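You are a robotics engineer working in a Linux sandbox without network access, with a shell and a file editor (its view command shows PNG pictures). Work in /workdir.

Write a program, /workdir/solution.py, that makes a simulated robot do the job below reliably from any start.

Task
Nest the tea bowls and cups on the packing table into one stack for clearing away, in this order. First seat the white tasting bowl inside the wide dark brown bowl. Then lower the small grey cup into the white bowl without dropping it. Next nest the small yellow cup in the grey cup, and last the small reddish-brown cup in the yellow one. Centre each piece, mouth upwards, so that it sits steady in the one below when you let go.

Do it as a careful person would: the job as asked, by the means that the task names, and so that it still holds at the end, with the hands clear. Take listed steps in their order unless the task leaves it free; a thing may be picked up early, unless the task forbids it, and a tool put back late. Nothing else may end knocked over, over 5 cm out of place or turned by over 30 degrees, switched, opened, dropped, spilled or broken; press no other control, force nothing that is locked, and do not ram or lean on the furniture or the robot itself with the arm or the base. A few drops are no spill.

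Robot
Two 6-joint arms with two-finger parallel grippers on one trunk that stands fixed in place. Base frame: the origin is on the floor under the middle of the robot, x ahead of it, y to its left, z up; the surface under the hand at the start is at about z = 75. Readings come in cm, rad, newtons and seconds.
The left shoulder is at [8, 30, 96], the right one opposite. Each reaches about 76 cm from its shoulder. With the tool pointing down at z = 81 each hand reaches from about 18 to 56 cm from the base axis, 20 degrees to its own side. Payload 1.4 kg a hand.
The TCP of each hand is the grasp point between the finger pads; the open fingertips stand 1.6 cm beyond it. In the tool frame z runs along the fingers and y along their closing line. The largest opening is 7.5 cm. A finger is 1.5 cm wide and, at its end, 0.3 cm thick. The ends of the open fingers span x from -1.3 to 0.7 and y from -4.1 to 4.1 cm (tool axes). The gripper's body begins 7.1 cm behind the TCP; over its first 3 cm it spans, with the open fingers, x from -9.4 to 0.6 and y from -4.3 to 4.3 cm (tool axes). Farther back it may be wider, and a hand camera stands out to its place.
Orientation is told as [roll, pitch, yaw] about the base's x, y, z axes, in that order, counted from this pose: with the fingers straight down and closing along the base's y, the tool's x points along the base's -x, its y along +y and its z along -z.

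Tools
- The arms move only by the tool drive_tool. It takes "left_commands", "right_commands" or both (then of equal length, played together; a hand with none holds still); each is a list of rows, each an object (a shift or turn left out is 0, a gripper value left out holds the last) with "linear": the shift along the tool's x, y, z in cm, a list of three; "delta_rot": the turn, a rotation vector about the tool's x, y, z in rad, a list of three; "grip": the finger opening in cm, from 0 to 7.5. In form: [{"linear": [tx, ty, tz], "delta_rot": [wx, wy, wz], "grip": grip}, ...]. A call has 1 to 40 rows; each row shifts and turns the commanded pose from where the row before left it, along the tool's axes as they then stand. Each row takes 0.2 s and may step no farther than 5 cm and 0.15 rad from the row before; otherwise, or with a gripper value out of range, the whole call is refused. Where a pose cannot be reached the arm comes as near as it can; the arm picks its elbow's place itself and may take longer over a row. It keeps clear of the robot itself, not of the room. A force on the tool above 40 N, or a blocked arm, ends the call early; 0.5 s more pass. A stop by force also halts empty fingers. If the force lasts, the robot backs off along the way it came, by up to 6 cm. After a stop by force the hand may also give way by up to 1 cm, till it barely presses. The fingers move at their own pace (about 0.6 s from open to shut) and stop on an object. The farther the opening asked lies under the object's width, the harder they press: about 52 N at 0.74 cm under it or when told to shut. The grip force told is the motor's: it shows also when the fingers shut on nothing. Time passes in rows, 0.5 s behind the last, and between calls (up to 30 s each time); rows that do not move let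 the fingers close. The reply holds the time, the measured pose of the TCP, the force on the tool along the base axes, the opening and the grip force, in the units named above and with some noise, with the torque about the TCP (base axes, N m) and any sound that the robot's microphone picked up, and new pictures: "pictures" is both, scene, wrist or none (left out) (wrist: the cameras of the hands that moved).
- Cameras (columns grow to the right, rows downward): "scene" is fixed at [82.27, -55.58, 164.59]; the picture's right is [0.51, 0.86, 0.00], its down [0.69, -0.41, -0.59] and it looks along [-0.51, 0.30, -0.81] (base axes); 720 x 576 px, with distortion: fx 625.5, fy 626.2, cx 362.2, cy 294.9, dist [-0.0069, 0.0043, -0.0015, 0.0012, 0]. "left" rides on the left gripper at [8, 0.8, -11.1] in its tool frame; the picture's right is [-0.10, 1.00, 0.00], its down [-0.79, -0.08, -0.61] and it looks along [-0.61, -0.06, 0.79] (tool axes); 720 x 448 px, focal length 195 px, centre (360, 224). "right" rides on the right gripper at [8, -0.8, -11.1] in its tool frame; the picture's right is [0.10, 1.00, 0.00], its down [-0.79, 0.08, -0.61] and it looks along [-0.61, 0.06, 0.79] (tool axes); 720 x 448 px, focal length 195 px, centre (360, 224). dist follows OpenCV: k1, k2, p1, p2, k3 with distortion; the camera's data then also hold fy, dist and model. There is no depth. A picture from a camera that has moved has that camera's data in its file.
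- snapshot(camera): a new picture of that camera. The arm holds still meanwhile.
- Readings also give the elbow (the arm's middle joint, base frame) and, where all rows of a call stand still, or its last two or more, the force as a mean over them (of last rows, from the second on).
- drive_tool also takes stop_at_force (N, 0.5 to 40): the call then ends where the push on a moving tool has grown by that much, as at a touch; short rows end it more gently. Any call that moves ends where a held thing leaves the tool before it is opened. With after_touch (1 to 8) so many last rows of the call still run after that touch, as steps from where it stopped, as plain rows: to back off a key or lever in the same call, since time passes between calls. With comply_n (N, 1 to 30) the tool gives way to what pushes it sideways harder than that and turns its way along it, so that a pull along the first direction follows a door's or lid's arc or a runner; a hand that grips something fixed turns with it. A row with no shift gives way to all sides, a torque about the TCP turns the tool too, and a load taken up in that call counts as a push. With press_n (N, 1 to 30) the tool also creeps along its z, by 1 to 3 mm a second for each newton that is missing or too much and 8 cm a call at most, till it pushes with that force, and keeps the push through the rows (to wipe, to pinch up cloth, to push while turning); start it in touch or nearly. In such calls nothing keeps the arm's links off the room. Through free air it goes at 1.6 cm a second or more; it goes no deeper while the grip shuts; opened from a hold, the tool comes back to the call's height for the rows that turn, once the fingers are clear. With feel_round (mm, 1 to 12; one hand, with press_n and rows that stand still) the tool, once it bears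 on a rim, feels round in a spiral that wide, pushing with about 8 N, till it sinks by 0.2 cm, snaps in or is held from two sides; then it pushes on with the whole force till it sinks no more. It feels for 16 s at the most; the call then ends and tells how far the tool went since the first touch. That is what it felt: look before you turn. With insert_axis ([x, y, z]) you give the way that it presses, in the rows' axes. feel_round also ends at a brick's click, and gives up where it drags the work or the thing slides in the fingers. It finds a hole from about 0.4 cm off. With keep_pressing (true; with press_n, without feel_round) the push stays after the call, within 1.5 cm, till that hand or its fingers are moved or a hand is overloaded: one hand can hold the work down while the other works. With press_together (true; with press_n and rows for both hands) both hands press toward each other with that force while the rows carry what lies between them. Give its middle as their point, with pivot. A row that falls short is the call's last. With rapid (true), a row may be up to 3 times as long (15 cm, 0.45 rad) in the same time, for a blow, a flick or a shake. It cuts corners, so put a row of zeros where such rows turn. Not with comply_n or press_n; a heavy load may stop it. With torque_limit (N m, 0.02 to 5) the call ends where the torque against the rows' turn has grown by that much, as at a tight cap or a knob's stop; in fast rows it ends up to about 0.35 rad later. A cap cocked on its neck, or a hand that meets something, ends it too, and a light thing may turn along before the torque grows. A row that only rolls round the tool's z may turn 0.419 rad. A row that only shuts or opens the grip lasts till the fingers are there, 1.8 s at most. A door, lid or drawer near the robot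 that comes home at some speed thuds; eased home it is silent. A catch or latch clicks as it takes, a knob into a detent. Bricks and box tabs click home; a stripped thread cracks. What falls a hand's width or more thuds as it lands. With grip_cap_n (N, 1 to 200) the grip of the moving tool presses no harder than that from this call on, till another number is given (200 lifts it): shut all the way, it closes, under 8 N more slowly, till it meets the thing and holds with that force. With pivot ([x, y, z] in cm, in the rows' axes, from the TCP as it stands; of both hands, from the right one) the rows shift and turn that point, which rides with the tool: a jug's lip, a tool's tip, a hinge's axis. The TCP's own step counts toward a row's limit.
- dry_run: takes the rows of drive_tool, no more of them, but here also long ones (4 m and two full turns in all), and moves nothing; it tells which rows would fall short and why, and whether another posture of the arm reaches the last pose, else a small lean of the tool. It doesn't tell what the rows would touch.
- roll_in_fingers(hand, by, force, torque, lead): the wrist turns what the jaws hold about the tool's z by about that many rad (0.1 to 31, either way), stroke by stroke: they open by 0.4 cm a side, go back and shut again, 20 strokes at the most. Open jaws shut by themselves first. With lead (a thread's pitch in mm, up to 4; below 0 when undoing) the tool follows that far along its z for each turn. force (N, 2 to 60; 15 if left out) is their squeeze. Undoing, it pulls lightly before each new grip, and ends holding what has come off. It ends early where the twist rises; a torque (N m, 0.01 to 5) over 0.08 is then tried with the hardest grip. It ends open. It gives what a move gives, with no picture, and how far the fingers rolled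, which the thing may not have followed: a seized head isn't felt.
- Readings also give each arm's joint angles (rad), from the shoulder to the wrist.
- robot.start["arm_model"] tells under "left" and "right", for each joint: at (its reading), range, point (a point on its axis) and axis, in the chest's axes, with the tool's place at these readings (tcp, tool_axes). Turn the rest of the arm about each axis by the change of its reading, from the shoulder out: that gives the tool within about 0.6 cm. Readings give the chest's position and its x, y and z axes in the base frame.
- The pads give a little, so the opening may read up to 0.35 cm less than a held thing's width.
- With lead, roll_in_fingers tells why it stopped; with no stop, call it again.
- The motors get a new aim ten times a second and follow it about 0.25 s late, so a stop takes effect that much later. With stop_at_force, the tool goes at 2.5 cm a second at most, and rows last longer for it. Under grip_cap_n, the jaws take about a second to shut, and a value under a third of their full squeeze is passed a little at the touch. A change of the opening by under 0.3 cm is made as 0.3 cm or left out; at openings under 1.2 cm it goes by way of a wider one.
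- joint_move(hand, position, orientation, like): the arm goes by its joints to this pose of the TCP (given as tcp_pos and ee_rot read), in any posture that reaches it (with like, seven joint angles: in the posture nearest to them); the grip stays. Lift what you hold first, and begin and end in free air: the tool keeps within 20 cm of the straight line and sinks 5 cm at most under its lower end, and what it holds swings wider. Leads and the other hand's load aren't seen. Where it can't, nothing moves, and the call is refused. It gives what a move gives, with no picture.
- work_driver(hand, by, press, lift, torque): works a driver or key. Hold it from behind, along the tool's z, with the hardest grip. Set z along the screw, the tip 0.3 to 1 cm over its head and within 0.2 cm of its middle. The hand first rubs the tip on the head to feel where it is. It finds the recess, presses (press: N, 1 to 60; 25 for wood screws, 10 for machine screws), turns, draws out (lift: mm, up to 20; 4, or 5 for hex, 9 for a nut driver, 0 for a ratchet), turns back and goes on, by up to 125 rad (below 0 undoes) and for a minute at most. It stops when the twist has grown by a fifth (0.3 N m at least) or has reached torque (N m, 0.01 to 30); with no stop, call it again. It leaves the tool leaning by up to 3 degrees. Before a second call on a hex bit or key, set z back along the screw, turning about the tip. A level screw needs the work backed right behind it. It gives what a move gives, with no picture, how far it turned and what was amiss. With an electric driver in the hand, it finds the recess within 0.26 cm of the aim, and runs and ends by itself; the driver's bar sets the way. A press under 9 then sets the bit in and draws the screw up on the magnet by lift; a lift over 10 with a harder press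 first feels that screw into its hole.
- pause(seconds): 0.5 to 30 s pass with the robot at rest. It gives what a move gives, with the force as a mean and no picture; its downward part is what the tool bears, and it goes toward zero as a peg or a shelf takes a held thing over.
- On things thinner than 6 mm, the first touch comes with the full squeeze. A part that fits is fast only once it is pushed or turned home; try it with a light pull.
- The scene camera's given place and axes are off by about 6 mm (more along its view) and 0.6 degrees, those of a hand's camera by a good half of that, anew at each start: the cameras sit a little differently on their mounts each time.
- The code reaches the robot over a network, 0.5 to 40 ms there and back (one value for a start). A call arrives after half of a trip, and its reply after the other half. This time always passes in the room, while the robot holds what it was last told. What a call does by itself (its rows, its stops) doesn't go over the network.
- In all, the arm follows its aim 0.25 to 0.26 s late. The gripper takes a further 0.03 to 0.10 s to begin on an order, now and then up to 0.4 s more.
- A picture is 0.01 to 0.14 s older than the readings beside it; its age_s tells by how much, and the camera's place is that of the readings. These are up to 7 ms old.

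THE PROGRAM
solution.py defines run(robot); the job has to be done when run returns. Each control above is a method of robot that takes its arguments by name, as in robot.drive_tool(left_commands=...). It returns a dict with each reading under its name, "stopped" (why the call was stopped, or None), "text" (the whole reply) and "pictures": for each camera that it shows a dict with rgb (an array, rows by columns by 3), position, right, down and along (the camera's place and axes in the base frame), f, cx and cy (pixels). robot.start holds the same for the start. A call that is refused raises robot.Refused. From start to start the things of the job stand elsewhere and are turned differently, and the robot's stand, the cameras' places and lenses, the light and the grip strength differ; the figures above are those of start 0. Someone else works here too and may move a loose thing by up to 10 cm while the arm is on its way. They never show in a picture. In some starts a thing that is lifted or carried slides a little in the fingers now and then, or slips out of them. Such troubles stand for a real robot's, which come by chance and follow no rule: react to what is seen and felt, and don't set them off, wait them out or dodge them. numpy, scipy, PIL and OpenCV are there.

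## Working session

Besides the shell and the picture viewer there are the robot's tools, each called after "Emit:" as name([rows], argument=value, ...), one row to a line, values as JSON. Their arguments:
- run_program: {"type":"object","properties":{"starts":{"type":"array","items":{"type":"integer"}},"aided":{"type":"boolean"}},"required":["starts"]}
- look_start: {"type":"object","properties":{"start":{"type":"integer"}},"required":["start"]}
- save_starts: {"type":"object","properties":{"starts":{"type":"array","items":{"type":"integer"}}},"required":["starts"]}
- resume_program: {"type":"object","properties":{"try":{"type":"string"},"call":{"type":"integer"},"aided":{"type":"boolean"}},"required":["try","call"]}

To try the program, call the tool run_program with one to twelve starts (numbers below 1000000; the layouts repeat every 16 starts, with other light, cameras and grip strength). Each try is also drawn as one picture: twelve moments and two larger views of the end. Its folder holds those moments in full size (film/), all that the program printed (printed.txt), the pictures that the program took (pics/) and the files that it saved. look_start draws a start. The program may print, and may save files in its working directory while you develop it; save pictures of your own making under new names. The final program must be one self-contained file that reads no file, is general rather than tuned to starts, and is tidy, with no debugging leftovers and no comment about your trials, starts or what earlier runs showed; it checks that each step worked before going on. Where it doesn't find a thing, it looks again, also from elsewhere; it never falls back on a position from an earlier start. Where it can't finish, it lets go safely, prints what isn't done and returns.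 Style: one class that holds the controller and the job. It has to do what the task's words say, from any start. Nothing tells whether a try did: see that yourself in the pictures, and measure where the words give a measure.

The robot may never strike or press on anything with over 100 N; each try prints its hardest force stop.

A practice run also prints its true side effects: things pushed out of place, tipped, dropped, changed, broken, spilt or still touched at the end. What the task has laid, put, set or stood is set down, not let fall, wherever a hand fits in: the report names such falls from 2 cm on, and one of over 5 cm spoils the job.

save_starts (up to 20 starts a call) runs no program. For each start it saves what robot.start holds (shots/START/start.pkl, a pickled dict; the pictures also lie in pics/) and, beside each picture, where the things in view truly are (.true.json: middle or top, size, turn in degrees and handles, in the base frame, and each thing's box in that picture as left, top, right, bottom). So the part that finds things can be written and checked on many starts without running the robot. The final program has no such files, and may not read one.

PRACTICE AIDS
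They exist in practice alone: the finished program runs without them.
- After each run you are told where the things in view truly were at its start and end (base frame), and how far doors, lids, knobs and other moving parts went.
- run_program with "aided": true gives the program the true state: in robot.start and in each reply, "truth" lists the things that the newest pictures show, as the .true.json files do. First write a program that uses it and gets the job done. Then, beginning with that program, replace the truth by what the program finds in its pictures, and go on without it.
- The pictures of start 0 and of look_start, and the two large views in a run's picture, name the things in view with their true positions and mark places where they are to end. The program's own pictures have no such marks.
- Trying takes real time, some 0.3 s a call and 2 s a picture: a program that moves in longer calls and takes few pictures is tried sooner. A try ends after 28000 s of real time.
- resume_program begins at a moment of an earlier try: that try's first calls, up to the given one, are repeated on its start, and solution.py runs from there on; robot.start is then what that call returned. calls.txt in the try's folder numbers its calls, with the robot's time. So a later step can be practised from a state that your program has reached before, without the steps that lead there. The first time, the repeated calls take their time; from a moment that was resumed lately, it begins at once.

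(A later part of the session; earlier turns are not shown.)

```bash
cd /workdir && cat runs/008_start8/printed.txt; cat dev/lag2.py; ls runs/008_start8 runs/008_start8/*/ | head -80
```

```text
   #-1 see brown [ 46.93 -34.97  80.87] d= n=[-0.2  0.3] q=0.75 seen=1.00 sag=[0. 0.]
   #-1 see white [43.01 -5.33 79.07] d= n=[ 0.2 -2. ] q=0.89 seen=1.00 sag=[0. 0.]
   #-1 see grey [ 63.07 -19.24  77.95] d= n=[ 0.7 -1.2] q=0.94 seen=1.00 sag=[0. 0.]
   #-1 see yellow [ 43.01 -48.06  77.97] d= n=[ 1.1 -4.5] q=0.57 seen=1.00 sag=[0. 0.]
   #-1 see red [ 60.31 -42.94  77.95] d= n=[ 0.6 -1.4] q=0.94 seen=1.00 sag=[0. 0.]
  t=6.4 pt=[ 34.75 -19.74  92.58] lag=[-0.04 -0.1   0.27] lean=17 F=[ 0.  -0.6  1.1] op=7.5
   TRUE [('tasti', [43.4, -6.6, 77.3], 0), ('slop ', [47.7, -37.1, 78.1], 0), ('tea c', [63.8, -20.6, 76.7], 0), ('tea c', [43.8, -50.5, 76.7], 0), ('tea c', [61.3, -44.9, 76.7], 0)]
  t=9.2 pt=[43.17 -5.41 86.05] lag=[ 0.15 -0.08  0.24] lean=17 F=[-3.  -2.6 -0.9] op=7.5
   TRUE [('tasti', [43.4, -6.6, 77.3], 0), ('slop ', [47.7, -37.1, 78.1], 0), ('tea c', [63.8, -20.6, 76.7], 0), ('tea c', [43.8, -50.5, 76.7], 0), ('tea c', [61.3, -44.9, 76.7], 0)]
mount [ 0.32 -0.06 -0.07] None
PICK ('white',)
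  t=10.3 pt=[43.24 -5.4  86.07] lag=[ 0.22 -0.07  0.26] lean=17 F=[-0.7  1.   0.7] op=3.81
   TRUE [('tasti', [43.4, -6.6, 77.3], 0), ('slop ', [47.7, -37.1, 78.1], 0), ('tea c', [63.8, -20.6, 76.7], 0), ('tea c', [43.8, -50.5, 76.7], 0), ('tea c', [61.3, -44.9, 76.7], 0)]
   #0 see white [43.62 -5.93 79.2 ] d=[ 0.61 -0.59 -0.2 ] n=[-1.2 -1.3] q=0.88 seen=1.00 sag=[0. 0.]
  t=12.8 pt=[43.43 -5.88 81.01] lag=[0.21 0.17 0.58] lean=17 F=[3.5 2.8 1.2] op=3.81
      err [-0.01  0.24  0.32]
   TRUE [('tasti', [43.4, -6.6, 77.3], 0), ('slop ', [47.7, -37.1, 78.1], 0), ('tea c', [63.8, -20.6, 76.7], 0), ('tea c', [43.8, -50.5, 76.7], 0), ('tea c', [61.3, -44.9, 76.7], 0)]
   #1 see white [43.51 -6.29 79.21] d=[ 0.07 -0.17  0.02] n=[ 0. -0.] q=0.75 seen=0.87 sag=[-0.4  1.8]
  t=15.0 pt=[43.55 -6.32 77.96] lag=[0.24 0.14 0.63] lean=17 F=[0.6 0.9 2.6] op=3.81
      err [ 0.04 -0.03  0.05]
  t=20.5 grip 7.0 -> 5.46 pt=[43.56 -6.35 77.93]
  t=23.5 pt=[43.04 -6.52 87.62] lag=[-0.47 -0.22 -1.36] lean=15 F=[-3.7 -2.7 -4.1] op=5.49
PLACE ('white', 'brown')
  t=24.6 pt=[42.94 -6.61 88.08] lag=[-0.09 -0.09 -0.91] lean=16 F=[ 5.2  1.8 -0.8] op=5.49
  t=28.8 pt=[ 46.65 -34.91  88.8 ] lag=[-0.29  0.06 -0.19] lean=17 F=[-8.5  2.3 -2.8] op=5.49
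   TRUE [('tasti', [46.4, -34.7, 87.0], 1), ('slop ', [47.7, -37.1, 78.1], 0), ('tea c', [63.8, -20.6, 76.7], 0), ('tea c', [43.8, -50.5, 76.7], 0), ('tea c', [61.3, -44.9, 76.7], 0)]
   #2 see white [ 46.63 -34.95  88.84] d=[0.03 0.05 0.06] n=[ 0.4 -0.8] q=0.59 seen=0.58 tool=[-0.47  0.05  0.33] sag=[-0.4  1.7]
   #3 see brown [ 47.83 -37.42  80.93] d=[ 0.89 -2.45 -0.07] n=[0.1 0. ] q=0.65 seen=0.57 sag=[-0.4  1.7]
  t=30.9 pt=[ 47.6  -37.24  88.73] lag=[-0.23  0.18 -0.26] lean=17 F=[-2.7  1.  -1.6] op=5.49
PLACE ('white', 'brown')
  t=31.6 pt=[ 47.6  -37.24  88.72] lag=[-0.23  0.18 -0.27] lean=17 F=[-3.5  0.9 -1.2] op=5.49
   TRUE [('tasti', [47.3, -37.0, 86.8], 1), ('slop ', [47.7, -37.1, 78.1], 0), ('tea c', [63.8, -20.6, 76.7], 0), ('tea c', [43.8, -50.5, 76.7], 0), ('tea c', [61.3, -44.9, 76.7], 0)]
   #4 see white [ 47.53 -37.29  88.72] d=[-0.05  0.03  0.01] n=[1.6 0.7] q=0.74 seen=0.57 tool=[-0.4 -0.   0.3] sag=[-0.4  1.7]
   #5 see brown [ 47.84 -37.48  80.93] d=[ 0.   -0.06 -0.  ] n=[0.  0.1] q=0.69 seen=0.61 sag=[-0.4  1.7]
  t=33.5 pt=[ 47.83 -37.6   86.72] lag=[-0.25  0.05 -0.08] lean=18 F=[ 1.7  0.4 -0.2] op=5.49
      err [-0.02 -0.14  0.2 ]
   TRUE [('tasti', [47.7, -37.3, 84.8], 1), ('slop ', [47.7, -37.1, 78.1], 0), ('tea c', [63.8, -20.6, 76.7], 0), ('tea c', [43.8, -50.5, 76.7], 0), ('tea c', [61.3, -44.9, 76.7], 0)]
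   #6 see white [ 47.83 -37.61  86.69] d=[-0.04  0.03 -0.02] n=[-0.1  0.1] q=0.66 seen=0.58 tool=[-0.42  0.02  0.33] sag=[-0.3  1.7]
   #7 see brown [ 47.88 -37.41  80.95] d=[0.04 0.05 0.02] n=[0.1 0.1] q=0.67 seen=0.60 sag=[-0.3  1.7]
  t=35.3 pt=[ 48.11 -37.54  84.86] lag=[-0.02 -0.08  0.23] lean=18 F=[ 0.  -0.2  0.9] op=5.49
      err [ 0.22 -0.13  0.31]
   TRUE [('tasti', [47.9, -37.3, 83.0], 1), ('slop ', [47.7, -37.1, 78.1], 0), ('tea c', [63.8, -20.6, 76.7], 0), ('tea c', [43.8, -50.5, 76.7], 0), ('tea c', [61.3, -44.9, 76.7], 0)]
   #8 see white [ 48.07 -37.59  84.81] d=[-0.06 -0.01 -0.02] n=[0.3 0.6] q=0.68 seen=0.58 tool=[-0.4  -0.03  0.34] sag=[-0.2  1.6]
   #9 see brown [ 47.94 -37.32  80.93] d=[ 0.06  0.08 -0.02] n=[0.1 0.1] q=0.66 seen=0.59 sag=[-0.2  1.6]
  t=38.0 pt=[ 47.81 -37.36  80.84] lag=[-0.17 -0.13  0.24] lean=19 F=[-5.3  2.2  0.9] op=5.49
      err [-0.14 -0.05  0.01]
  t=38.9 pt=[ 47.88 -37.42  80.61] lag=[-0.1  -0.19  0.31] lean=19 F=[1.  0.9 0.2] op=5.49
  t=39.9 pt=[ 47.95 -37.36  80.26] lag=[-0.03 -0.13  0.26] lean=19 F=[-0.1 -1.2  1.6] op=5.49
  t=40.8 pt=[ 47.94 -37.39  80.02] lag=[-0.04 -0.16  0.32] lean=19 F=[0.  0.2 0.6] op=5.49
  t=41.8 pt=[ 47.95 -37.38  79.86] lag=[-0.03 -0.15  0.46] lean=19 F=[ 1.3 -0.7  1.8] op=5.49
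  t=42.7 pt=[ 47.95 -37.39  79.84] lag=[-0.03 -0.16  0.74] lean=19 F=[0.4 0.1 4.1] op=5.49
  t=43.8 grip 3.8 -> 3.81 pt=[ 48.16 -37.38  78.22]
  t=45.6 pt=[ 47.8  -37.31  80.04] lag=[-0.24 -0.11 -0.75] lean=18 F=[ 2.3 -0.8 -2.8] op=3.81
  t=47.5 pt=[ 47.7  -37.31  85.02] lag=[-0.08 -0.   -0.78] lean=16 F=[ 1.3 -0.5 -1.3] op=3.81
   TRUE [('tasti', [47.8, -37.1, 77.9], 0), ('slop ', [47.7, -37.1, 78.1], 0), ('tea c', [63.8, -20.6, 76.7], 0), ('tea c', [43.8, -50.5, 76.7], 0), ('tea c', [61.3, -44.9, 76.7], 0)]
   #10 see white [ 47.96 -37.29  80.03] d=[0.01 0.1  0.19] n=[-0.4  0.1] q=0.92 seen=1.00 sag=[-0.1  1.6]
white bowl in brown bowl: 0.0 cm off centre, -0.2 cm above its seat, tilted 0 degrees
PICK ('grey',)
  t=51.0 pt=[ 63.48 -19.53  86.37] lag=[ 0.38 -0.29  0.56] lean=25 F=[-8.6 -2.5 -1. ] op=2.21
   TRUE [('tasti', [47.8, -37.1, 77.9], 0), ('slop ', [47.7, -37.1, 78.1], 0), ('tea c', [63.8, -20.6, 76.7], 0), ('tea c', [43.8, -50.5, 76.7], 0), ('tea c', [61.3, -44.9, 76.7], 0)]
   #11 see grey [ 64.01 -20.31  78.29] d=[ 0.95 -1.07  0.11] n=[-0.  -0.1] q=0.70 seen=1.00 sag=[-0.1  1.6]
  t=53.8 pt=[ 63.83 -19.85  79.85] lag=[0.22 0.18 0.7 ] lean=22 F=[2.1 0.4 0.8] op=2.21
      err [-0.17  0.48  0.14]
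   TRUE [('tasti', [47.8, -37.1, 77.9], 0), ('slop ', [47.7, -37.1, 78.1], 0), ('tea c', [63.8, -20.6, 76.7], 0), ('tea c', [43.8, -50.5, 76.7], 0), ('tea c', [61.3, -44.9, 76.7], 0)]
   #12 see grey [ 64.23 -20.66  78.26] d=[ 0.22 -0.33 -0.04] n=[-0.1  0.1] q=0.65 seen=0.83 sag=[-0.1  1.6]
  t=56.0 pt=[ 63.96 -20.74  76.14] lag=[-0.02  0.09 -0.27] lean=21 F=[9.8 2.2 0.5] op=2.18
      err [-0.26 -0.09 -0.98]
  t=57.4 pt=[ 64.5  -20.7   77.71] lag=[0.25 0.04 0.31] lean=23 F=[ 1.2  0.1 -0.2] op=2.21
      err [ 0.28 -0.05  0.59]
  t=58.6 pt=[ 63.89 -20.7   76.23] lag=[-0.07 -0.01 -0.58] lean=21 F=[ 9.7  1.2 -0.9] op=2.21
      err [-0.33 -0.05 -0.89]
PICK ('grey',)
  t=61.4 pt=[ 63.77 -20.65  84.77] lag=[-0.1   0.05 -1.02] lean=24 F=[-0.2 -0.4 -1.5] op=2.21
  t=62.4 pt=[ 64.34 -20.68  86.01] lag=[ 0.12 -0.03  0.21] lean=25 F=[0.9 0.9 1. ] op=2.21
   TRUE [('tasti', [47.8, -37.1, 77.9], 0), ('slop ', [47.7, -37.1, 78.1], 0), ('tea c', [63.7, -20.7, 76.7], 0), ('tea c', [43.8, -50.5, 76.7], 0), ('tea c', [61.3, -44.9, 76.7], 0)]
   #13 see grey [ 64.14 -20.67  78.34] d=[-0.09 -0.02  0.09] n=[-0.1 -0.1] q=0.71 seen=1.00 sag=[0.  1.7]
  t=65.1 pt=[ 64.31 -20.69  80.34] lag=[ 0.28 -0.05  0.78] lean=23 F=[6.7 2.2 2. ] op=2.21
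      err [ 0.19 -0.01  0.58]
   TRUE [('tasti', [47.8, -37.1, 77.9], 0), ('slop ', [47.7, -37.1, 78.1], 0), ('tea c', [63.7, -20.7, 76.7], 0), ('tea c', [43.8, -50.5, 76.7], 0), ('tea c', [61.3, -44.9, 76.7], 0)]
   #14 see grey [ 63.99 -20.69  78.13] d=[-0.13 -0.01 -0.21] n=[0. 0.] q=0.67 seen=0.87 sag=[-0.1  1.8]
  t=67.3 pt=[ 64.13 -20.69  77.05] lag=[ 0.42 -0.04  0.82] lean=21 F=[-2.8  1.7  0.4] op=2.21
      err [0.14 0.   0.05]
  t=72.9 grip 5.2 -> 3.53 pt=[ 64.16 -20.68  77.  ]
  t=76.0 pt=[ 64.08 -20.74  87.62] lag=[ 0.09 -0.05 -0.08] lean=26 F=[-9.2  0.5 -0.8] op=3.56
PLACE ('grey', 'white')
  t=79.5 pt=[ 47.93 -37.13  87.1 ] lag=[-0.02  0.16 -0.6 ] lean=20 F=[ 5.5  0.  -0.3] op=3.61
   TRUE [('tasti', [47.8, -37.1, 77.9], 0), ('slop ', [47.7, -37.1, 78.1], 0), ('tea c', [47.7, -36.8, 85.7], 1), ('tea c', [43.8, -50.5, 76.7], 0), ('tea c', [61.3, -44.9, 76.7], 0)]
   #15 NONE grey [ 48.1  -37.14  87.08] (0.12, 0.4, 0.08) [(0.8, 0.42, 0.43), (0.77, 0.39, 0.43), (0.8, 0.42, 0.43), (0.8, 0.42, 0.43)]
   #16 see white [ 47.92 -37.39  80.05] d=[-0.04 -0.11  0.02] n=[-0.5 -0. ] q=0.87 seen=0.77 sag=[-0.1  1.8]
  t=81.6 pt=[ 48.16 -37.48  85.55] lag=[0.21 0.08 0.52] lean=22 F=[0.5 1.5 2.5] op=3.61
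      err [ 0.23 -0.09  1.13]
   TRUE [('tasti', [47.8, -37.1, 77.9], 0), ('slop ', [47.7, -37.1, 78.1], 0), ('tea c', [48.0, -37.2, 84.2], 2), ('tea c', [43.8, -50.5, 76.7], 0), ('tea c', [61.3, -44.9, 76.7], 0)]
   #17 NONE grey [ 48.29 -37.54  85.51] (0.12, 0.4, 0.08) [(0.85, 0.42, 0.44), (0.82, 0.4, 0.44), (0.85, 0.42, 0.44), (0.82, 0.4, 0.44)]
   #18 see white [ 47.91 -37.4   80.  ] d=[-0.01 -0.01 -0.04] n=[-0.6  0. ] q=0.79 seen=0.73 sag=[-0.1  1.8]
  t=83.7 pt=[ 47.86 -37.44  82.16] lag=[0.15 0.04 0.3 ] lean=21 F=[ 1.1 -0.5  0.8] op=3.64
      err [-0.05 -0.03 -0.22]
   TRUE [('tasti', [47.8, -37.1, 77.9], 0), ('slop ', [47.7, -37.1, 78.1], 0), ('tea c', [47.7, -37.2, 80.8], 1), ('tea c', [43.8, -50.5, 76.7], 0), ('tea c', [61.3, -44.9, 76.7], 0)]
   #19 see grey [ 48.   -37.43  82.21] d=[-0.02  0.05  0.08] n=[-1.5 -0.2] q=0.60 seen=0.43 tool=[-0.46  0.05  0.45] sag=[-0.1  1.8]
   #20 see white [ 48.   -37.4   79.97] d=[ 0.09  0.01 -0.04] n=[-0.6  0.2] q=0.68 seen=0.63 sag=[-0.1  1.8]
  t=85.9 pt=[ 47.8  -37.37  79.71] lag=[-0.04  0.07  0.11] lean=19 F=[-3.3  0.4 -0.1] op=3.64
      err [-0.2   0.03 -0.18]
  t=86.8 pt=[ 47.84 -37.39  79.49] lag=[0.   0.05 0.19] lean=19 F=[-4.9  0.3  1.6] op=3.64
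  t=87.7 pt=[ 47.92 -37.4   79.25] lag=[0.08 0.04 0.25] lean=19 F=[-3.  -0.3  0.7] op=3.64
  t=88.7 pt=[ 47.95 -37.39  79.22] lag=[0.11 0.05 0.52] lean=19 F=[-4.8  0.3  3.7] op=3.67
  t=89.6 pt=[ 48.15 -37.44  79.21] lag=[0.3 0.  0.8] lean=20 F=[-2.5 -0.2  3.7] op=3.67
  t=90.8 grip 2.2 -> 2.24 pt=[ 48.16 -37.5   77.99]
  t=92.5 pt=[ 47.68 -37.35  79.43] lag=[-0.12  0.13 -0.75] lean=18 F=[ 1.9 -1.3 -3. ] op=2.24
  t=94.7 pt=[ 47.53 -37.34  84.94] lag=[-0.14  0.01 -0.86] lean=16 F=[-0.7 -0.3 -2.7] op=2.24
   TRUE [('tasti', [47.8, -37.1, 77.9], 0), ('slop ', [47.7, -37.1, 78.1], 0), ('tea c', [47.8, -37.3, 77.8], 0), ('tea c', [43.8, -50.5, 76.7], 0), ('tea c', [61.3, -44.9, 76.7], 0)]
   #21 see grey [ 47.98 -37.47  79.21] d=[-0.16 -0.04 -0.  ] n=[-0.3 -0.4] q=0.85 seen=1.00 sag=[-0.1  1.8]
grey cup in white bowl: 0.1 cm off centre, -0.1 cm above its seat, tilted 0 degrees
PICK ('yellow',)
  t=95.8 pt=[ 47.58 -37.39  85.15] lag=[ 0.06 -0.05 -0.65] lean=17 F=[ 3.  -0.2 -0.4] op=2.24
  t=98.2 pt=[ 43.17 -47.99  85.36] lag=[ 0.17  0.07 -0.44] lean=16 F=[-0.7  2.2 -0.6] op=2.24
   TRUE [('tasti', [47.8, -37.1, 77.9], 0), ('slop ', [47.7, -37.1, 78.1], 0), ('tea c', [47.8, -37.3, 77.8], 0), ('tea c', [43.8, -50.5, 76.7], 0), ('tea c', [61.3, -44.9, 76.7], 0)]
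   #22 see yellow [ 43.88 -51.07  78.03] d=[ 0.87 -3.01 -0.15] n=[-0.2  0. ] q=0.80 seen=1.00 sag=[-0.1  1.8]
  t=100.7 pt=[ 44.06 -50.97  86.03] lag=[0.19 0.1  0.22] lean=18 F=[-3.8  2.5 -1.4] op=2.24
  t=102.8 pt=[ 44.11 -51.17  79.95] lag=[ 0.43 -0.01  0.72] lean=17 F=[0.7 0.8 2.3] op=2.24
      err [ 0.25 -0.11  0.5 ]
   TRUE [('tasti', [47.8, -37.1, 77.9], 0), ('slop ', [47.7, -37.1, 78.1], 0), ('tea c', [47.8, -37.3, 77.8], 0), ('tea c', [44.3, -56.8, 76.7], 0), ('tea c', [61.3, -44.9, 76.7], 0)]
   #23 NONE yellow [ 43.85 -51.07  78.03] (1.0, 0.2, 0.012) [(0.06, -0.05, 0.84), (0.14, 0.03, 0.87), (0.11, -0.0, 0.83), (0.11, 0.0, 0.83)]
PICK ('yellow',)
  t=105.4 pt=[ 44.11 -51.01  84.91] lag=[ 0.02  0.14 -0.89] lean=16 F=[ 1.1  0.6 -1.7] op=2.24
  t=106.4 pt=[ 44.18 -51.08  85.3 ] lag=[ 0.34 -0.02 -0.5 ] lean=17 F=[ 3.8 -2.8 -1.1] op=2.24
   TRUE [('tasti', [47.8, -37.1, 77.9], 0), ('slop ', [47.7, -37.1, 78.1], 0), ('tea c', [47.8, -37.3, 77.8], 0), ('tea c', [44.3, -56.8, 76.7], 0), ('tea c', [61.3, -44.9, 76.7], 0)]
   #24 see yellow [ 44.17 -57.35  78.21] d=[ 0.32 -6.28  0.18] n=[0.2 0.2] q=0.88 seen=1.00 sag=[-0.1  2. ]
  t=109.1 pt=[ 44.45 -57.16  86.2 ] lag=[0.23 0.16 0.39] lean=18 F=[-3.9  3.5  0. ] op=2.24
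  t=111.3 pt=[ 44.51 -57.6   79.98] lag=[ 0.53 -0.11  0.77] lean=17 F=[-0.3  0.6  1.8] op=2.24
      err [ 0.31 -0.28  0.38]
   TRUE [('tasti', [47.8, -37.1, 77.9], 0), ('slop ', [47.7, -37.1, 78.1], 0), ('tea c', [47.8, -37.3, 77.8], 0), ('tea c', [44.3, -56.8, 76.7], 0), ('tea c', [61.3, -44.9, 76.7], 0)]
   #25 see yellow [ 44.21 -57.45  78.31] d=[ 0.01 -0.13  0.13] n=[-0.   0.1] q=0.73 seen=0.84 sag=[0.1 1.9]
  t=113.2 pt=[ 44.19 -57.45  77.12] lag=[ 0.52 -0.13  0.71] lean=17 F=[-0.7  1.5  2.4] op=2.24
      err [-0.02 -0.01 -0.06]
  t=118.8 grip 5.2 -> 3.61 pt=[ 44.19 -57.44  77.09]
  t=121.5 pt=[ 44.14 -57.26  86.51] lag=[-0.06  0.17 -1.18] lean=15 F=[ 0.1 -0.3 -2.6] op=3.61
PLACE ('yellow', 'grey')
  t=122.5 pt=[ 44.29 -57.23  86.94] lag=[ 0.16  0.03 -0.75] lean=15 F=[ 6.  -3.3  0.1] op=3.64
  t=125.8 pt=[ 48.   -37.59  87.2 ] lag=[ 0.02 -0.12 -0.49] lean=16 F=[ 1.8 -1.3 -1.2] op=3.67
   TRUE [('tasti', [47.8, -37.1, 77.9], 0), ('slop ', [47.7, -37.1, 78.1], 0), ('tea c', [47.8, -37.3, 77.8], 0), ('tea c', [47.8, -37.5, 85.7], 1), ('tea c', [61.3, -44.9, 76.7], 0)]
   #26 see yellow [ 47.93 -37.61  87.14] d=[-0.04  0.01 -0.03] n=[ 2.3 -0.4] q=0.77 seen=0.47 tool=[-0.35 -0.    0.45] sag=[0.2 2. ]
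   #27 see grey [ 47.98 -37.3   79.19] d=[ 0.    0.18 -0.02] n=[-0.7 -0.6] q=0.74 seen=0.76 sag=[0.2 2. ]
  t=128.0 pt=[ 48.1  -37.36  84.3 ] lag=[ 0.13 -0.18  0.23] lean=19 F=[ 5.1 -1.6  1.8] op=3.67
      err [ 0.12 -0.07  0.73]
   TRUE [('tasti', [47.8, -37.1, 77.9], 0), ('slop ', [47.7, -37.1, 78.1], 0), ('tea c', [47.8, -37.3, 77.8], 0), ('tea c', [48.0, -37.2, 82.8], 3), ('tea c', [61.3, -44.9, 76.7], 0)]
   #28 see yellow [ 48.08 -37.37  84.24] d=[-0.05 -0.   -0.03] n=[-0.7  0.1] q=0.76 seen=0.46 tool=[-0.36 -0.    0.49] sag=[0.2 2. ]
   #29 see grey [ 47.95 -37.3   79.15] d=[-0.03 -0.   -0.04] n=[-0.8 -0.3] q=0.53 seen=0.67 sag=[0.2 2. ]
  t=130.1 pt=[ 48.01 -37.28  81.95] lag=[ 0.18 -0.16  0.5 ] lean=19 F=[ 0.4 -1.1  1.4] op=3.7
      err [0.06 0.02 0.27]
  t=131.1 pt=[ 48.05 -37.27  81.65] lag=[ 0.22 -0.15  0.5 ] lean=19 F=[0.1 0.1 1.6] op=3.7
  t=132.0 pt=[ 48.08 -37.29  81.33] lag=[ 0.25 -0.17  0.48] lean=19 F=[ 0.1 -1.   1.3] op=3.7
  t=132.9 pt=[ 48.1  -37.3   81.19] lag=[ 0.27 -0.18  0.64] lean=19 F=[-0.2 -0.8  2. ] op=3.7
  t=133.9 pt=[ 48.21 -37.31  81.16] lag=[ 0.38 -0.19  0.91] lean=19 F=[-0.2 -1.6  3.9] op=3.7
  t=135.0 grip 2.2 -> 2.21 pt=[ 48.26 -37.33  79.61]
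  t=136.8 pt=[ 47.72 -37.26  81.32] lag=[-0.14 -0.14 -0.77] lean=17 F=[ 0.7  0.1 -2.1] op=2.21
  t=138.5 pt=[ 47.58 -37.35  85.  ] lag=[-0.12 -0.1  -0.8 ] lean=16 F=[-3.7  0.3 -1.9] op=2.21
   TRUE [('tasti', [47.8, -37.1, 77.9], 0), ('slop ', [47.7, -37.1, 78.1], 0), ('tea c', [47.9, -37.2, 77.8], 0), ('tea c', [48.0, -37.2, 79.8], 4), ('tea c', [61.3, -44.9, 76.7], 0)]
   #30 see yellow [ 48.11 -37.46  81.26] d=[-0.11 -0.15  0.09] n=[-4.8 -0.6] q=0.75 seen=0.89 sag=[0.2 2. ]
yellow cup in grey cup: 0.2 cm off centre, +0.2 cm above its seat, tilted 5 degrees
PICK ('red',)
  t=139.7 pt=[ 47.59 -37.36  85.17] lag=[ 0.03 -0.01 -0.63] lean=16 F=[-0.7  0.5 -1.9] op=2.21
  t=142.2 pt=[ 60.6  -42.87  86.4 ] lag=[0.27 0.07 0.59] lean=19 F=[-11.4   2.5  -1.6] op=2.21
   TRUE [('tasti', [47.8, -37.1, 77.9], 0), ('slop ', [47.7, -37.1, 78.1], 0), ('tea c', [47.9, -37.2, 77.8], 0), ('tea c', [48.0, -37.2, 79.8], 4), ('tea c', [61.3, -44.9, 76.7], 0)]
   #31 see red [ 61.5  -45.17  78.07] d=[ 1.18 -2.23 -0.11] n=[0.1 0.1] q=0.90 seen=1.00 sag=[0.2 2. ]
  t=144.4 pt=[ 61.66 -45.03  85.63] lag=[ 0.15  0.12 -0.16] lean=23 F=[-8.7  2.3 -1.2] op=2.21
  t=146.6 pt=[ 61.58 -45.08  80.15] lag=[0.2  0.2  0.48] lean=20 F=[-5.9  1.3  1.4] op=2.21
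      err [0.07 0.08 0.65]
   TRUE [('tasti', [47.8, -37.1, 77.9], 0), ('slop ', [47.7, -37.1, 78.1], 0), ('tea c', [47.9, -37.2, 77.8], 0), ('tea c', [48.0, -37.2, 79.8], 4), ('tea c', [61.3, -44.9, 76.7], 0)]
   #32 see red [ 61.59 -45.29  78.14] d=[ 0.08 -0.14  0.07] n=[0.2 0.1] q=0.84 seen=0.83 sag=[0.3 1.9]
  t=148.8 pt=[ 61.9  -45.48  77.37] lag=[0.47 0.01 0.83] lean=19 F=[-9.8  2.9  1. ] op=2.21
      err [ 0.29 -0.19  0.35]
  t=149.9 pt=[ 61.41 -45.28  76.03] lag=[ 0.3   0.02 -0.15] lean=18 F=[ 8.4 -2.   0.2] op=2.21
      err [-0.19  0.01 -0.98]
  t=151.4 pt=[ 61.39 -45.32  76.72] lag=[ 0.09 -0.   -0.44] lean=18 F=[ 9.8 -3.7 -2.5] op=2.21
      err [-0.22 -0.03 -0.3 ]
  t=157.4 grip 5.2 -> 3.64 pt=[ 61.5  -45.34  77.06]
  t=160.2 pt=[ 61.53 -45.28  86.94] lag=[-0.07  0.01 -0.75] lean=23 F=[-3.5  1.2 -1.6] op=3.64
PLACE ('red', 'yellow')
  t=163.2 pt=[ 47.97 -37.6   87.03] lag=[-0.14 -0.14 -0.66] lean=18 F=[-1.5  0.1 -1.9] op=3.67
   TRUE [('tasti', [47.8, -37.1, 77.9], 0), ('slop ', [47.7, -37.1, 78.1], 0), ('tea c', [47.9, -37.2, 77.8], 0), ('tea c', [48.0, -37.2, 79.8], 4), ('tea c', [47.6, -37.6, 85.7], 0)]
   #33 see red [ 47.87 -37.66  87.1 ] d=[-0.    0.01  0.09] n=[ 1.2 -0. ] q=0.71 seen=0.45 tool=[-0.41  0.01  0.49] sag=[0.4 1.7]
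   #34 see yellow [ 48.14 -37.28  81.22] d=[ 0.03  0.18 -0.04] n=[-4.9 -0.5] q=0.67 seen=0.67 sag=[0.4 1.7]
  t=164.9 pt=[ 48.25 -37.37  86.26] lag=[-0.02 -0.24  0.  ] lean=19 F=[ 2.1 -0.5  0.1] op=3.67
      err [ 0.12 -0.1   0.66]
   TRUE [('tasti', [47.8, -37.1, 77.9], 0), ('slop ', [47.7, -37.1, 78.1], 0), ('tea c', [47.9, -37.2, 77.8], 0), ('tea c', [48.0, -37.2, 79.8], 4), ('tea c', [48.0, -37.4, 84.8], 2)]
   #35 see red [ 48.21 -37.38  86.24] d=[-0.02  0.01 -0.  ] n=[-0.4  0.2] q=0.68 seen=0.46 tool=[-0.41  0.01  0.49] sag=[0.4 1.7]
   #36 see yellow [ 48.14 -37.25  81.22] d=[0.   0.02 0.01] n=[-4.8 -0.4] q=0.67 seen=0.66 sag=[0.4 1.7]
  t=167.0 pt=[ 48.3  -37.32  84.24] lag=[ 0.13 -0.3   0.48] lean=20 F=[ 0.1 -0.2  1. ] op=3.67
      err [ 0.16 -0.07  0.48]
  t=167.9 pt=[ 48.26 -37.29  83.87] lag=[ 0.09 -0.27  0.42] lean=19 F=[-4.7  0.5  1.2] op=3.67
  t=168.9 pt=[ 48.34 -37.3   83.57] lag=[ 0.17 -0.28  0.41] lean=20 F=[ 0.5 -1.1  1.3] op=3.67
  t=169.8 pt=[ 48.32 -37.28  83.37] lag=[ 0.15 -0.26  0.51] lean=20 F=[ 0.  -0.9  1.2] op=3.67
  t=170.8 pt=[ 48.26 -37.24  83.01] lag=[ 0.09 -0.22  0.46] lean=19 F=[ 0.5 -0.9  3.2] op=3.67
  t=171.7 pt=[ 48.29 -37.24  83.  ] lag=[ 0.12 -0.22  0.75] lean=19 F=[-0.1  0.1  3.3] op=3.67
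  t=172.6 pt=[ 48.32 -37.32  82.97] lag=[ 0.15 -0.3   1.01] lean=20 F=[-2.2  0.3  5.7] op=3.7
  t=173.6 grip 2.2 -> 2.18 pt=[ 48.39 -37.28  81.25]
  t=175.3 pt=[ 48.07 -37.23  83.03] lag=[-0.11 -0.2  -0.75] lean=18 F=[ 0.1  0.1 -2.9] op=2.18
  t=176.9 pt=[ 48.04 -37.24  85.17] lag=[-0.02 -0.01 -0.63] lean=17 F=[-5.5  1.1 -2.3] op=2.18
   TRUE [('tasti', [47.8, -37.1, 77.9], 0), ('slop ', [47.7, -37.1, 78.1], 0), ('tea c', [48.0, -37.2, 77.8], 0), ('tea c', [48.0, -37.2, 79.7], 1), ('tea c', [48.0, -37.2, 81.6], 1)]
   #37 see red [ 48.14 -37.33  83.25] d=[-0.18 -0.    0.29] n=[-1.4 -0.1] q=0.76 seen=0.83 sag=[0.4 1.7]
reddish-brown cup in yellow cup: 0.1 cm off centre, +0.1 cm above its seat, tilted 1 degrees
  t=179.9 pt=[ 35.51 -32.19  96.15] lag=[ 0.49 -0.2  -0.16] lean=17 F=[ 5.6 -1.8  2.4] op=2.18
import sys,pickle,types
sys.path.insert(0,'dev')
from core import *
from scipy.optimize import least_squares
for s in (1,2):
    st=pickle.load(open(f'shots/{s}/start.pkl','rb'));c=Core(types.SimpleNamespace(start=st))
    log=pickle.load(open(f'runs/007_start{s}/log.pkl','rb'))
    A=[c.fk(l[4])[:2] for l in log];p0=c.p.copy()
    print('start',st['right_tcp_pos'],st['right_ee_rot'],'fk err',np.abs([c.fk(l[5])[0]-l[7] for l in log]).max(0))
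    def lags(x):
        W=turn(x[3:6]/100);out=[]
        for (p,R),l in zip(A,log):
            pc,Rc=p0+x[:3]+W@(p-p0),W@R;pm,Rm,J=c.fk(l[5])
            out.append(np.linalg.lstsq(J[:,[0,1,3,4,5,6]],np.r_[pc-pm,20*turn_of(Rc@Rm.T)],rcond=None)[0])
        return np.array(out)*1000
    D=np.array([(l[5]-l[1])[[0,1,3,4,5,6]] for l in log])*1000;ok=abs(D)>4
    def res(x): return ((lags(x)-np.sign(D)*x[6:12]-x[12:18])*ok).ravel().tolist()+list(x[12:18]*.3)+list(x[:6]*.3)
    r=least_squares(res,np.zeros(18),loss='soft_l1',f_scale=3);x=r.x
    print('shift',x[:3],'rot(0.01rad)',x[3:6],'L',x[6:12],'off',x[12:18]);L=lags(x)
    print('rms',np.sqrt((((L-np.sign(D)*x[6:12]-x[12:18])*ok)**2).sum(0)/ok.sum(0).clip(1)))
    for l,d,g in zip(log,D,L): print(f'{l[0]:8s}',d.round(),g.round(),l[7]-l[6])
runs/008_start8:
calls.txt
film
film.png
log.pkl
pics
printed.txt
solution.py

runs/008_start8/film/:
00_0s.png
01_13s.png
02_35s.png
03_48s.png
04_61s.png
05_80s.png
06_93s.png
07_111s.png
08_126s.png
09_142s.png
10_169s.png
11_180s.png

runs/008_start8/pics/:
000_left.json
000_left.png
000_right.json
000_right.png
000_scene.json
000_scene.png
003_right.json
003_right.png
005_right.json
005_right.png
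007_right.json
007_right.png
010_right.json
010_right.png
018_right.json
018_right.png
021_right.json
021_right.png
023_right.json
023_right.png
026_right.json
026_right.png
038_right.json
038_right.png
040_right.json
040_right.png
043_right.json
043_right.png
050_right.json
050_right.png
052_right.json
052_right.png
060_right.json
060_right.png
062_right.json
062_right.png
064_right.json
064_right.png
075_right.json
075_right.png
079_right.json
079_right.png
082_right.json
082_right.png
086_right.json
086_right.png
090_right.json
090_right.png
098_right.json
098_right.png
100_right.json
100_right.png
110_right.json
110_right.png
114_right.json
114_right.png
```

```bash
cd /workdir && cat dev/dbg.py; cat dev/tdet.py; head -c 1500 runs/008_start8/calls.txt; python dev/replay.py 008_start0 008_start8
```

```text
import numpy as np,cv2
from main import *
def draw(n,v,items,text='',k=6,size=(150,110),centre=None):
    im=v.rgb[...,::-1].astype(np.uint8);im[v.mask==0]=im[v.mask==0]//2+np.uint8([40,0,0])
    c=project(v,items[0][1].centre if centre is None else centre);x0,y0=int(c[0])-size[0]//2,int(c[1])-size[1]//2
    big=cv2.warpAffine(im,np.array([[1/k,0,x0],[0,1/k,y0]]),(size[0]*k,size[1]*k),flags=cv2.INTER_CUBIC|cv2.WARP_INVERSE_MAP)
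    for (name,r),col in zip(items,[(0,255,0),(0,0,255),(255,255,0),(255,0,255),(0,255,255)]*3):
        px,b=n.lip_outline(v,PIECES[name],r.centre,r.normal)
        for e,u in zip(px,np.r_[b>-.2,b<-.15]):
            if u: cv2.circle(big,(int((e[0]-x0)*k),int((e[1]-y0)*k)),2,col,-1)
    cv2.putText(big,text,(5,22),0,.7,(255,0,255),2);return big
def sheet(ims,path,cols=2):
    ims=list(ims)+[np.zeros_like(ims[0])]*(-len(ims)%cols)
    cv2.imwrite(path,np.vstack([np.hstack(ims[i:i+cols]) for i in range(0,len(ims),cols)]))
import sys,pickle,json,types,time
sys.path.insert(0,'dev')
import rect
from main import *
np.set_printoptions(precision=2,suppress=True,linewidth=200)
D,fits=pickle.load(open('tmp/D.pkl','rb'))
n=Nester.__new__(Nester);out=[]
for s in range(int(sys.argv[1]),int(sys.argv[2])):
    st=pickle.load(open(f'shots/{s}/start.pkl','rb'));T=rect.truth(s)
    for name,pc in PIECES.items():
        v=n.scene_view(st['pictures']['scene']);z=75+pc.height-pc.lip;c=np.r_[T[name][:2],z]
        t=time.time();r=n.detect(v,name,np.r_[WORK_MIDDLE,z],(WORK_SPAN,.5,.04));t=time.time()-t
        if r is None or apart(r.centre,c)>4.5: print(s,name,'MISS',r,[(x.centre-c,round(x.match,2),round(x.quality,1)) for x in n.last_rims]);continue
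        n.hide(v,np.vstack([r.centre+(pc.radius+.5)*spokes(UP,20),r.centre-UP*pc.height+pc.radius*spokes(UP,20)]))
        f=n.detect(v,name,np.r_[WORK_MIDDLE,z],(WORK_SPAN,.5,.04))
        if f: print(s,name,'FALSE',f.centre,round(f.match,2),round(f.seen,2),round(f.quality,1),'true',round(r.match,2),round(r.quality,1))
        out.append((name,r.match,r.quality,t))
for name in PIECES: print(name,np.percentile([o[1:] for o in out if o[0]==name],[0,50,100],axis=0).T.tolist())
1 6.4 s drive_tool
2 6.4 s snapshot
3 9.2 s drive_tool
4 9.2 s snapshot
5 10.3 s drive_tool
6 10.3 s snapshot
7 12.8 s drive_tool
8 12.9 s snapshot
9 15.0 s drive_tool
10 20.5 s drive_tool
11 23.5 s drive_tool
12 24.6 s drive_tool
13 28.8 s drive_tool
14 28.8 s snapshot
15 30.9 s drive_tool
16 31.6 s drive_tool
17 31.7 s snapshot
18 33.5 s drive_tool
19 33.5 s snapshot
20 35.3 s drive_tool
21 35.3 s snapshot
22 38.0 s drive_tool
23 38.9 s drive_tool
24 39.9 s drive_tool
25 40.8 s drive_tool
26 41.8 s drive_tool
27 42.7 s drive_tool
28 43.8 s drive_tool
29 45.6 s drive_tool
30 47.5 s drive_tool
31 47.6 s snapshot
32 51.0 s drive_tool
33 51.1 s snapshot
34 53.8 s drive_tool
35 53.8 s snapshot
36 56.0 s drive_tool
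37 57.4 s drive_tool
38 58.6 s drive_tool
39 61.4 s drive_tool
40 62.4 s drive_tool
41 62.4 s snapshot
42 65.1 s drive_tool
43 65.2 s snapshot
44 67.3 s drive_tool
45 72.9 s drive_tool
46 76.0 s drive_tool
47 79.5 s drive_tool
48 79.5 s snapshot
49 81.6 s drive_tool
50 81.6 s snapshot
51 83.7 s drive_tool
52 83.7 s snapshot
53 85.9 s drive_tool
54 86.8 s drive_tool
55 87.7 s drive_tool
56 88.7 s drive_tool
57 89.6 s drive_tool
58 90.8 s drive_tool
59 92.5 s drive_tool
60 94.7 s drive_tool
61 94.7 s snapshot
62 95.8 s drive_tool
63 98.2 s drive_tool
64 98.2 s snapshot
65 100.7 s drive_tool
66 102.8 s drive_tool
67 102.9 s snapshot
68 105.4 s drive_tool
69 106.4 s drive_tool
70 106.4 s snapshot
71 109.1 s drive_tool
72 111.3 s drive_tool
73 111.3 s snapshot
74 113.2 s dr0 white OK m=0.94 q=0.92 seen=1.00 table=[ 5.28  0.06 -0.2 ] [0.01 0.01 0.04] [-0.06  0.01  0.02] [0. 0. 0.]
1 white OK m=0.84 q=0.82 seen=0.87 table=[ 5.31  0.06 -0.21] [-0.07  0.    0.03] [-0.19  0.    0.02] [0. 0. 0.]
2 white OK m=0.92 q=0.81 seen=0.56 table=[ 5.26  0.04 -0.18] [-0.19  0.02 -0.  ] [-0.57  0.02 -0.  ] [0. 0. 0.]
3 brown OK m=0.79 q=0.74 seen=0.63 table=[ 5.28  0.05 -0.19] [-0.24  0.06 -0.01] [-0.06  0.    0.02] [0. 0. 0.]
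4 white OK m=0.90 q=0.79 seen=0.56 table=[ 5.33  0.04 -0.19] [-0.16  0.03  0.01] [-0.56  0.02  0.  ] [0. 0. 0.]
5 brown OK m=0.78 q=0.73 seen=0.62 table=[ 5.35  0.05 -0.19] [-0.26  0.06 -0.  ] [-0.08  0.01  0.02] [0. 0. 0.]
6 white OK m=0.94 q=0.84 seen=0.56 table=[ 5.35  0.04 -0.19] [-0.16  0.03  0.  ] [-0.53  0.02  0.01] [0. 0. 0.]
7 brown OK m=0.71 q=0.62 seen=0.58 table=[ 5.38  0.05 -0.2 ] [-0.4   0.06 -0.  ] [-0.15 -0.01  0.04] [0. 0. 0.]
8 white OK m=0.97 q=0.95 seen=0.99 table=[ 5.32  0.05 -0.19] [-0.07  0.02  0.02] [-0.12  0.02  0.  ] [0. 0. 0.]
9 grey OK m=0.81 q=0.80 seen=1.00 table=[ 5.26  0.06 -0.17] [ 0.1  -0.01  0.01] [ 0.03 -0.01 -0.01] [0. 0. 0.]
10 grey OK m=0.69 q=0.69 seen=0.85 table=[ 5.15  0.06 -0.17] [ 0.06 -0.01  0.01] [-0.04  0.   -0.02] [0. 0. 0.]
11 grey OK m=0.92 q=0.76 seen=0.42 table=[ 5.45  0.03 -0.18] [-0.34  0.03  0.01] [-0.66  0.04 -0.01] [0. 0. 0.]
12 white OK m=0.97 q=0.91 seen=0.75 table=[ 5.46  0.03 -0.18] [-0.14  0.05  0.03] [-0.15  0.04 -0.  ] [0. 0. 0.]
13 grey OK m=0.92 q=0.77 seen=0.44 table=[ 5.32  0.05 -0.19] [-0.31  0.    0.02] [-0.7   0.02  0.  ] [0. 0. 0.]
14 white OK m=0.91 q=0.88 seen=0.71 table=[ 5.33  0.05 -0.19] [-0.11  0.01  0.02] [-0.26  0.01  0.01] [0. 0. 0.]
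15 grey OK m=0.87 q=0.71 seen=0.44 table=[ 5.36  0.05 -0.19] [-0.38 -0.    0.02] [-0.68  0.01 -0.  ] [0. 0. 0.]
16 white OK m=0.89 q=0.75 seen=0.64 table=[ 5.37  0.05 -0.19] [-0.2   0.01  0.02] [-0.64  0.    0.02] [0. 0. 0.]
17 grey OK m=0.88 q=0.87 seen=1.00 table=[ 5.43  0.04 -0.18] [-0.01  0.01  0.02] [-0.02  0.02  0.  ] [0. 0. 0.]
18 yellow OK m=0.92 q=0.85 seen=1.00 table=[ 5.33  0.06 -0.18] [ 0.14 -0.01  0.06] [ 0.05 -0.   -0.01] [0. 0. 0.]
19 yellow OK m=0.79 q=0.76 seen=0.82 table=[ 5.25  0.05 -0.18] [0.07 0.01 0.03] [-0.07  0.01 -0.02] [0. 0. 0.]
20 yellow OK m=0.90 q=0.77 seen=0.45 table=[ 5.39  0.05 -0.19] [-0.13  0.01  0.03] [-0.66  0.01  0.02] [0. 0. 0.]
21 grey OK m=0.91 q=0.90 seen=0.77 table=[ 5.41  0.05 -0.19] [-0.09 -0.01  0.03] [-0.11  0.01  0.01] [0. 0. 0.]
22 yellow OK m=0.83 q=0.69 seen=0.46 table=[ 5.33  0.06 -0.19] [-0.23  0.02  0.  ] [-0.69  0.01 -0.  ] [0. 0. 0.]
23 grey OK m=0.67 q=0.63 seen=0.65 table=[ 5.34  0.06 -0.19] [-0.23 -0.    0.02] [-0.24  0.01  0.  ] [0. 0. 0.]
24 yellow OK m=0.84 q=0.79 seen=0.90 table=[ 5.38  0.06 -0.19] [ 0.05 -0.    0.05] [-0.07  0.01 -0.01] [0. 0. 0.]
25 red OK m=0.95 q=0.94 seen=1.00 table=[ 5.24  0.07 -0.19] [0.09 0.02 0.02] [-0.    0.01  0.  ] [0. 0. 0.]
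26 red OK m=0.88 q=0.84 seen=0.83 table=[ 5.24  0.07 -0.2 ] [-0.03  0.01  0.04] [-0.14  0.02  0.01] [0. 0. 0.]
27 red OK m=0.94 q=0.85 seen=0.47 table=[ 5.3   0.06 -0.19] [-0.24  0.04  0.03] [-0.51 -0.02  0.04] [0. 0. 0.]
28 yellow OK m=0.89 q=0.85 seen=0.68 table=[ 5.31  0.06 -0.19] [-0.05  0.01  0.04] [-0.21  0.01  0.02] [0. 0. 0.]
29 red OK m=0.92 q=0.84 seen=0.49 table=[ 5.38  0.06 -0.19] [-0.21  0.05  0.02] [-0.56 -0.02  0.04] [0. 0. 0.]
30 yellow OK m=0.85 q=0.78 seen=0.62 table=[ 5.39  0.05 -0.19] [-0.06  0.01  0.04] [-0.27  0.01  0.04] [0. 0. 0.]
31 red OK m=0.88 q=0.84 seen=0.81 table=[ 5.33  0.06 -0.19] [-0.08  0.04  0.02] [-0.12 -0.    0.04] [0. 0. 0.]
0 white OK m=0.90 q=0.88 seen=1.00 table=[ 5.08  0.15 -0.21] [ 0.02 -0.01  0.02] [-0.12  0.01  0.02] [0. 0. 0.]
1 white OK m=0.77 q=0.75 seen=0.87 table=[ 5.07  0.15 -0.21] [-0.09 -0.    0.02] [-0.19  0.01  0.02] [0. 0. 0.]
2 white OK m=0.72 q=0.59 seen=0.58 table=[ 5.18  0.14 -0.18] [-0.32  0.01 -0.02] [-0.56  0.   -0.  ] [0. 0. 0.]
3 brown OK m=0.71 q=0.65 seen=0.57 table=[ 5.19  0.14 -0.18] [-0.3   0.05 -0.03] [-0.1  -0.01  0.01] [0. 0. 0.]
4 white OK m=0.85 q=0.74 seen=0.57 table=[ 5.2   0.14 -0.18] [-0.28  0.01 -0.02] [-0.55  0.    0.  ] [0. 0. 0.]
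5 brown OK m=0.74 q=0.69 seen=0.61 table=[ 5.21  0.14 -0.19] [-0.26  0.05 -0.03] [-0.12 -0.02  0.02] [0. 0. 0.]
6 white OK m=0.77 q=0.66 seen=0.58 table=[ 5.11  0.14 -0.19] [-0.25  0.01 -0.01] [-0.58  0.    0.  ] [0. 0. 0.]
7 brown OK m=0.75 q=0.67 seen=0.60 table=[ 5.12  0.14 -0.19] [-0.33  0.06 -0.03] [-0.15 -0.02  0.03] [0. 0. 0.]
8 white OK m=0.80 q=0.68 seen=0.58 table=[ 5.17  0.14 -0.19] [-0.29  0.01 -0.  ] [-0.58 -0.    0.01] [0. 0. 0.]
9 brown OK m=0.75 q=0.66 seen=0.59 table=[ 5.18  0.14 -0.19] [-0.41  0.06 -0.02] [-0.18 -0.03  0.04] [-0.01  0.   -0.  ]
10 white OK m=0.93 q=0.92 seen=1.00 table=[ 5.22  0.14 -0.19] [-0.06 -0.    0.  ] [-0.21  0.01 -0.  ] [0. 0. 0.]
11 grey OK m=0.71 q=0.70 seen=1.00 table=[ 5.02  0.13 -0.15] [ 0.13 -0.01 -0.02] [-0.04  0.01 -0.03] [0. 0. 0.]
12 grey OK m=0.66 q=0.65 seen=0.83 table=[ 4.98  0.15 -0.19] [-0.07 -0.01  0.01] [-0.21 -0.   -0.  ] [0. 0. 0.]
13 grey OK m=0.74 q=0.71 seen=1.00 table=[ 5.02  0.13 -0.15] [ 0.15 -0.   -0.02] [-0.01  0.01 -0.04] [0. 0. 0.]
14 grey OK m=0.68 q=0.67 seen=0.87 table=[ 4.95  0.14 -0.17] [ 0.01 -0.01  0.  ] [-0.1   0.   -0.02] [0. 0. 0.]
15 grey NO m=0.80 q=0.42 seen=0.43 table=[ 5.17  0.14 -0.2 ] [-0.9  -0.    0.02] [-0.69  0.01  0.01] 
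16 white OK m=0.89 q=0.86 seen=0.77 table=[ 5.18  0.14 -0.2 ] [-0.15 -0.    0.01] [-0.26  0.01  0.01] [0. 0. 0.]
17 grey NO m=0.85 q=0.42 seen=0.44 table=[ 5.15  0.14 -0.2 ] [-0.96 -0.    0.02] [-0.7   0.01  0.01] 
18 white OK m=0.83 q=0.79 seen=0.73 table=[ 5.16  0.14 -0.2 ] [-0.17 -0.    0.02] [-0.32  0.01  0.01] [0. 0. 0.]
19 grey OK m=0.84 q=0.60 seen=0.43 table=[ 5.17  0.14 -0.2 ] [-0.6  -0.01  0.03] [-0.72  0.01  0.  ] [0. 0. 0.]
20 white OK m=0.85 q=0.67 seen=0.63 table=[ 5.18  0.14 -0.2 ] [-0.27 -0.01  0.02] [-0.73 -0.01  0.02] [0. 0. 0.]
21 grey OK m=0.87 q=0.85 seen=1.00 table=[ 5.21  0.14 -0.19] [-0.06 -0.02  0.03] [-0.13  0.    0.01] [0. 0. 0.]
22 yellow OK m=0.81 q=0.80 seen=1.00 table=[ 5.15  0.14 -0.19] [0.07 0.   0.01] [-0.07  0.01 -0.01] [0. 0. 0.]
23 yellow NO m=0.15 q=0.04 seen=0.87 table=[ 5.08  0.13 -0.17] [-0.01  0.04 -0.03] [0.41 0.02 0.05] 
24 yellow OK m=0.89 q=0.88 seen=1.00 table=[ 5.14  0.14 -0.18] [ 0.06 -0.   -0.  ] [-0.09  0.01 -0.01] [0. 0. 0.]
25 yellow OK m=0.75 q=0.73 seen=0.84 table=[ 5.16  0.14 -0.16] [ 0.05  0.   -0.01] [-0.1   0.01 -0.03] [0. 0. 0.]
26 yellow OK m=0.91 q=0.77 seen=0.47 table=[ 5.17  0.14 -0.19] [-0.41  0.01  0.  ] [-0.59  0.01 -0.  ] [0. 0. 0.]
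27 grey OK m=0.76 q=0.74 seen=0.76 table=[ 5.18  0.14 -0.19] [-0.1  -0.01  0.02] [-0.2   0.01  0.  ] [0. 0. 0.]
28 yellow OK m=0.91 q=0.76 seen=0.46 table=[ 5.22  0.14 -0.19] [-0.37  0.01  0.01] [-0.65  0.01 -0.01] [0. 0. 0.]
29 grey OK m=0.62 q=0.53 seen=0.67 table=[ 5.23  0.14 -0.19] [-0.42 -0.01  0.03] [-0.29  0.01  0.  ] [0. 0. 0.]
30 yellow OK m=0.78 q=0.75 seen=0.89 table=[ 5.09  0.14 -0.19] [ 0.01 -0.01  0.03] [-0.18  0.01 -0.02] [0. 0. 0.]
31 red OK m=0.91 q=0.90 seen=1.00 table=[ 5.13  0.15 -0.19] [-0.01  0.02  0.01] [-0.08  0.03 -0.01] [0. 0. 0.]
32 red OK m=0.87 q=0.84 seen=0.83 table=[ 5.03  0.15 -0.19] [-0.01  0.02  0.02] [-0.2   0.04 -0.02] [0. 0. 0.]
33 red OK m=0.92 q=0.71 seen=0.45 table=[ 5.18  0.14 -0.19] [-0.77  0.04  0.03] [-0.61  0.03  0.02] [0. 0. 0.]
34 yellow OK m=0.72 q=0.67 seen=0.67 table=[ 5.19  0.14 -0.19] [-0.1  -0.    0.03] [-0.28  0.01  0.02] [0. 0. 0.]
35 red OK m=0.92 q=0.68 seen=0.46 table=[ 5.24  0.14 -0.19] [-0.81  0.04  0.04] [-0.67  0.03  0.02] [0. 0. 0.]
36 yellow OK m=0.74 q=0.67 seen=0.66 table=[ 5.25  0.14 -0.19] [-0.17  0.    0.03] [-0.34  0.01  0.03] [0. 0. 0.]
37 red OK m=0.81 q=0.76 seen=0.83 table=[ 5.17  0.14 -0.19] [-0.1   0.01  0.04] [-0.26  0.02 -0.  ] [0. 0. 0.]
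```

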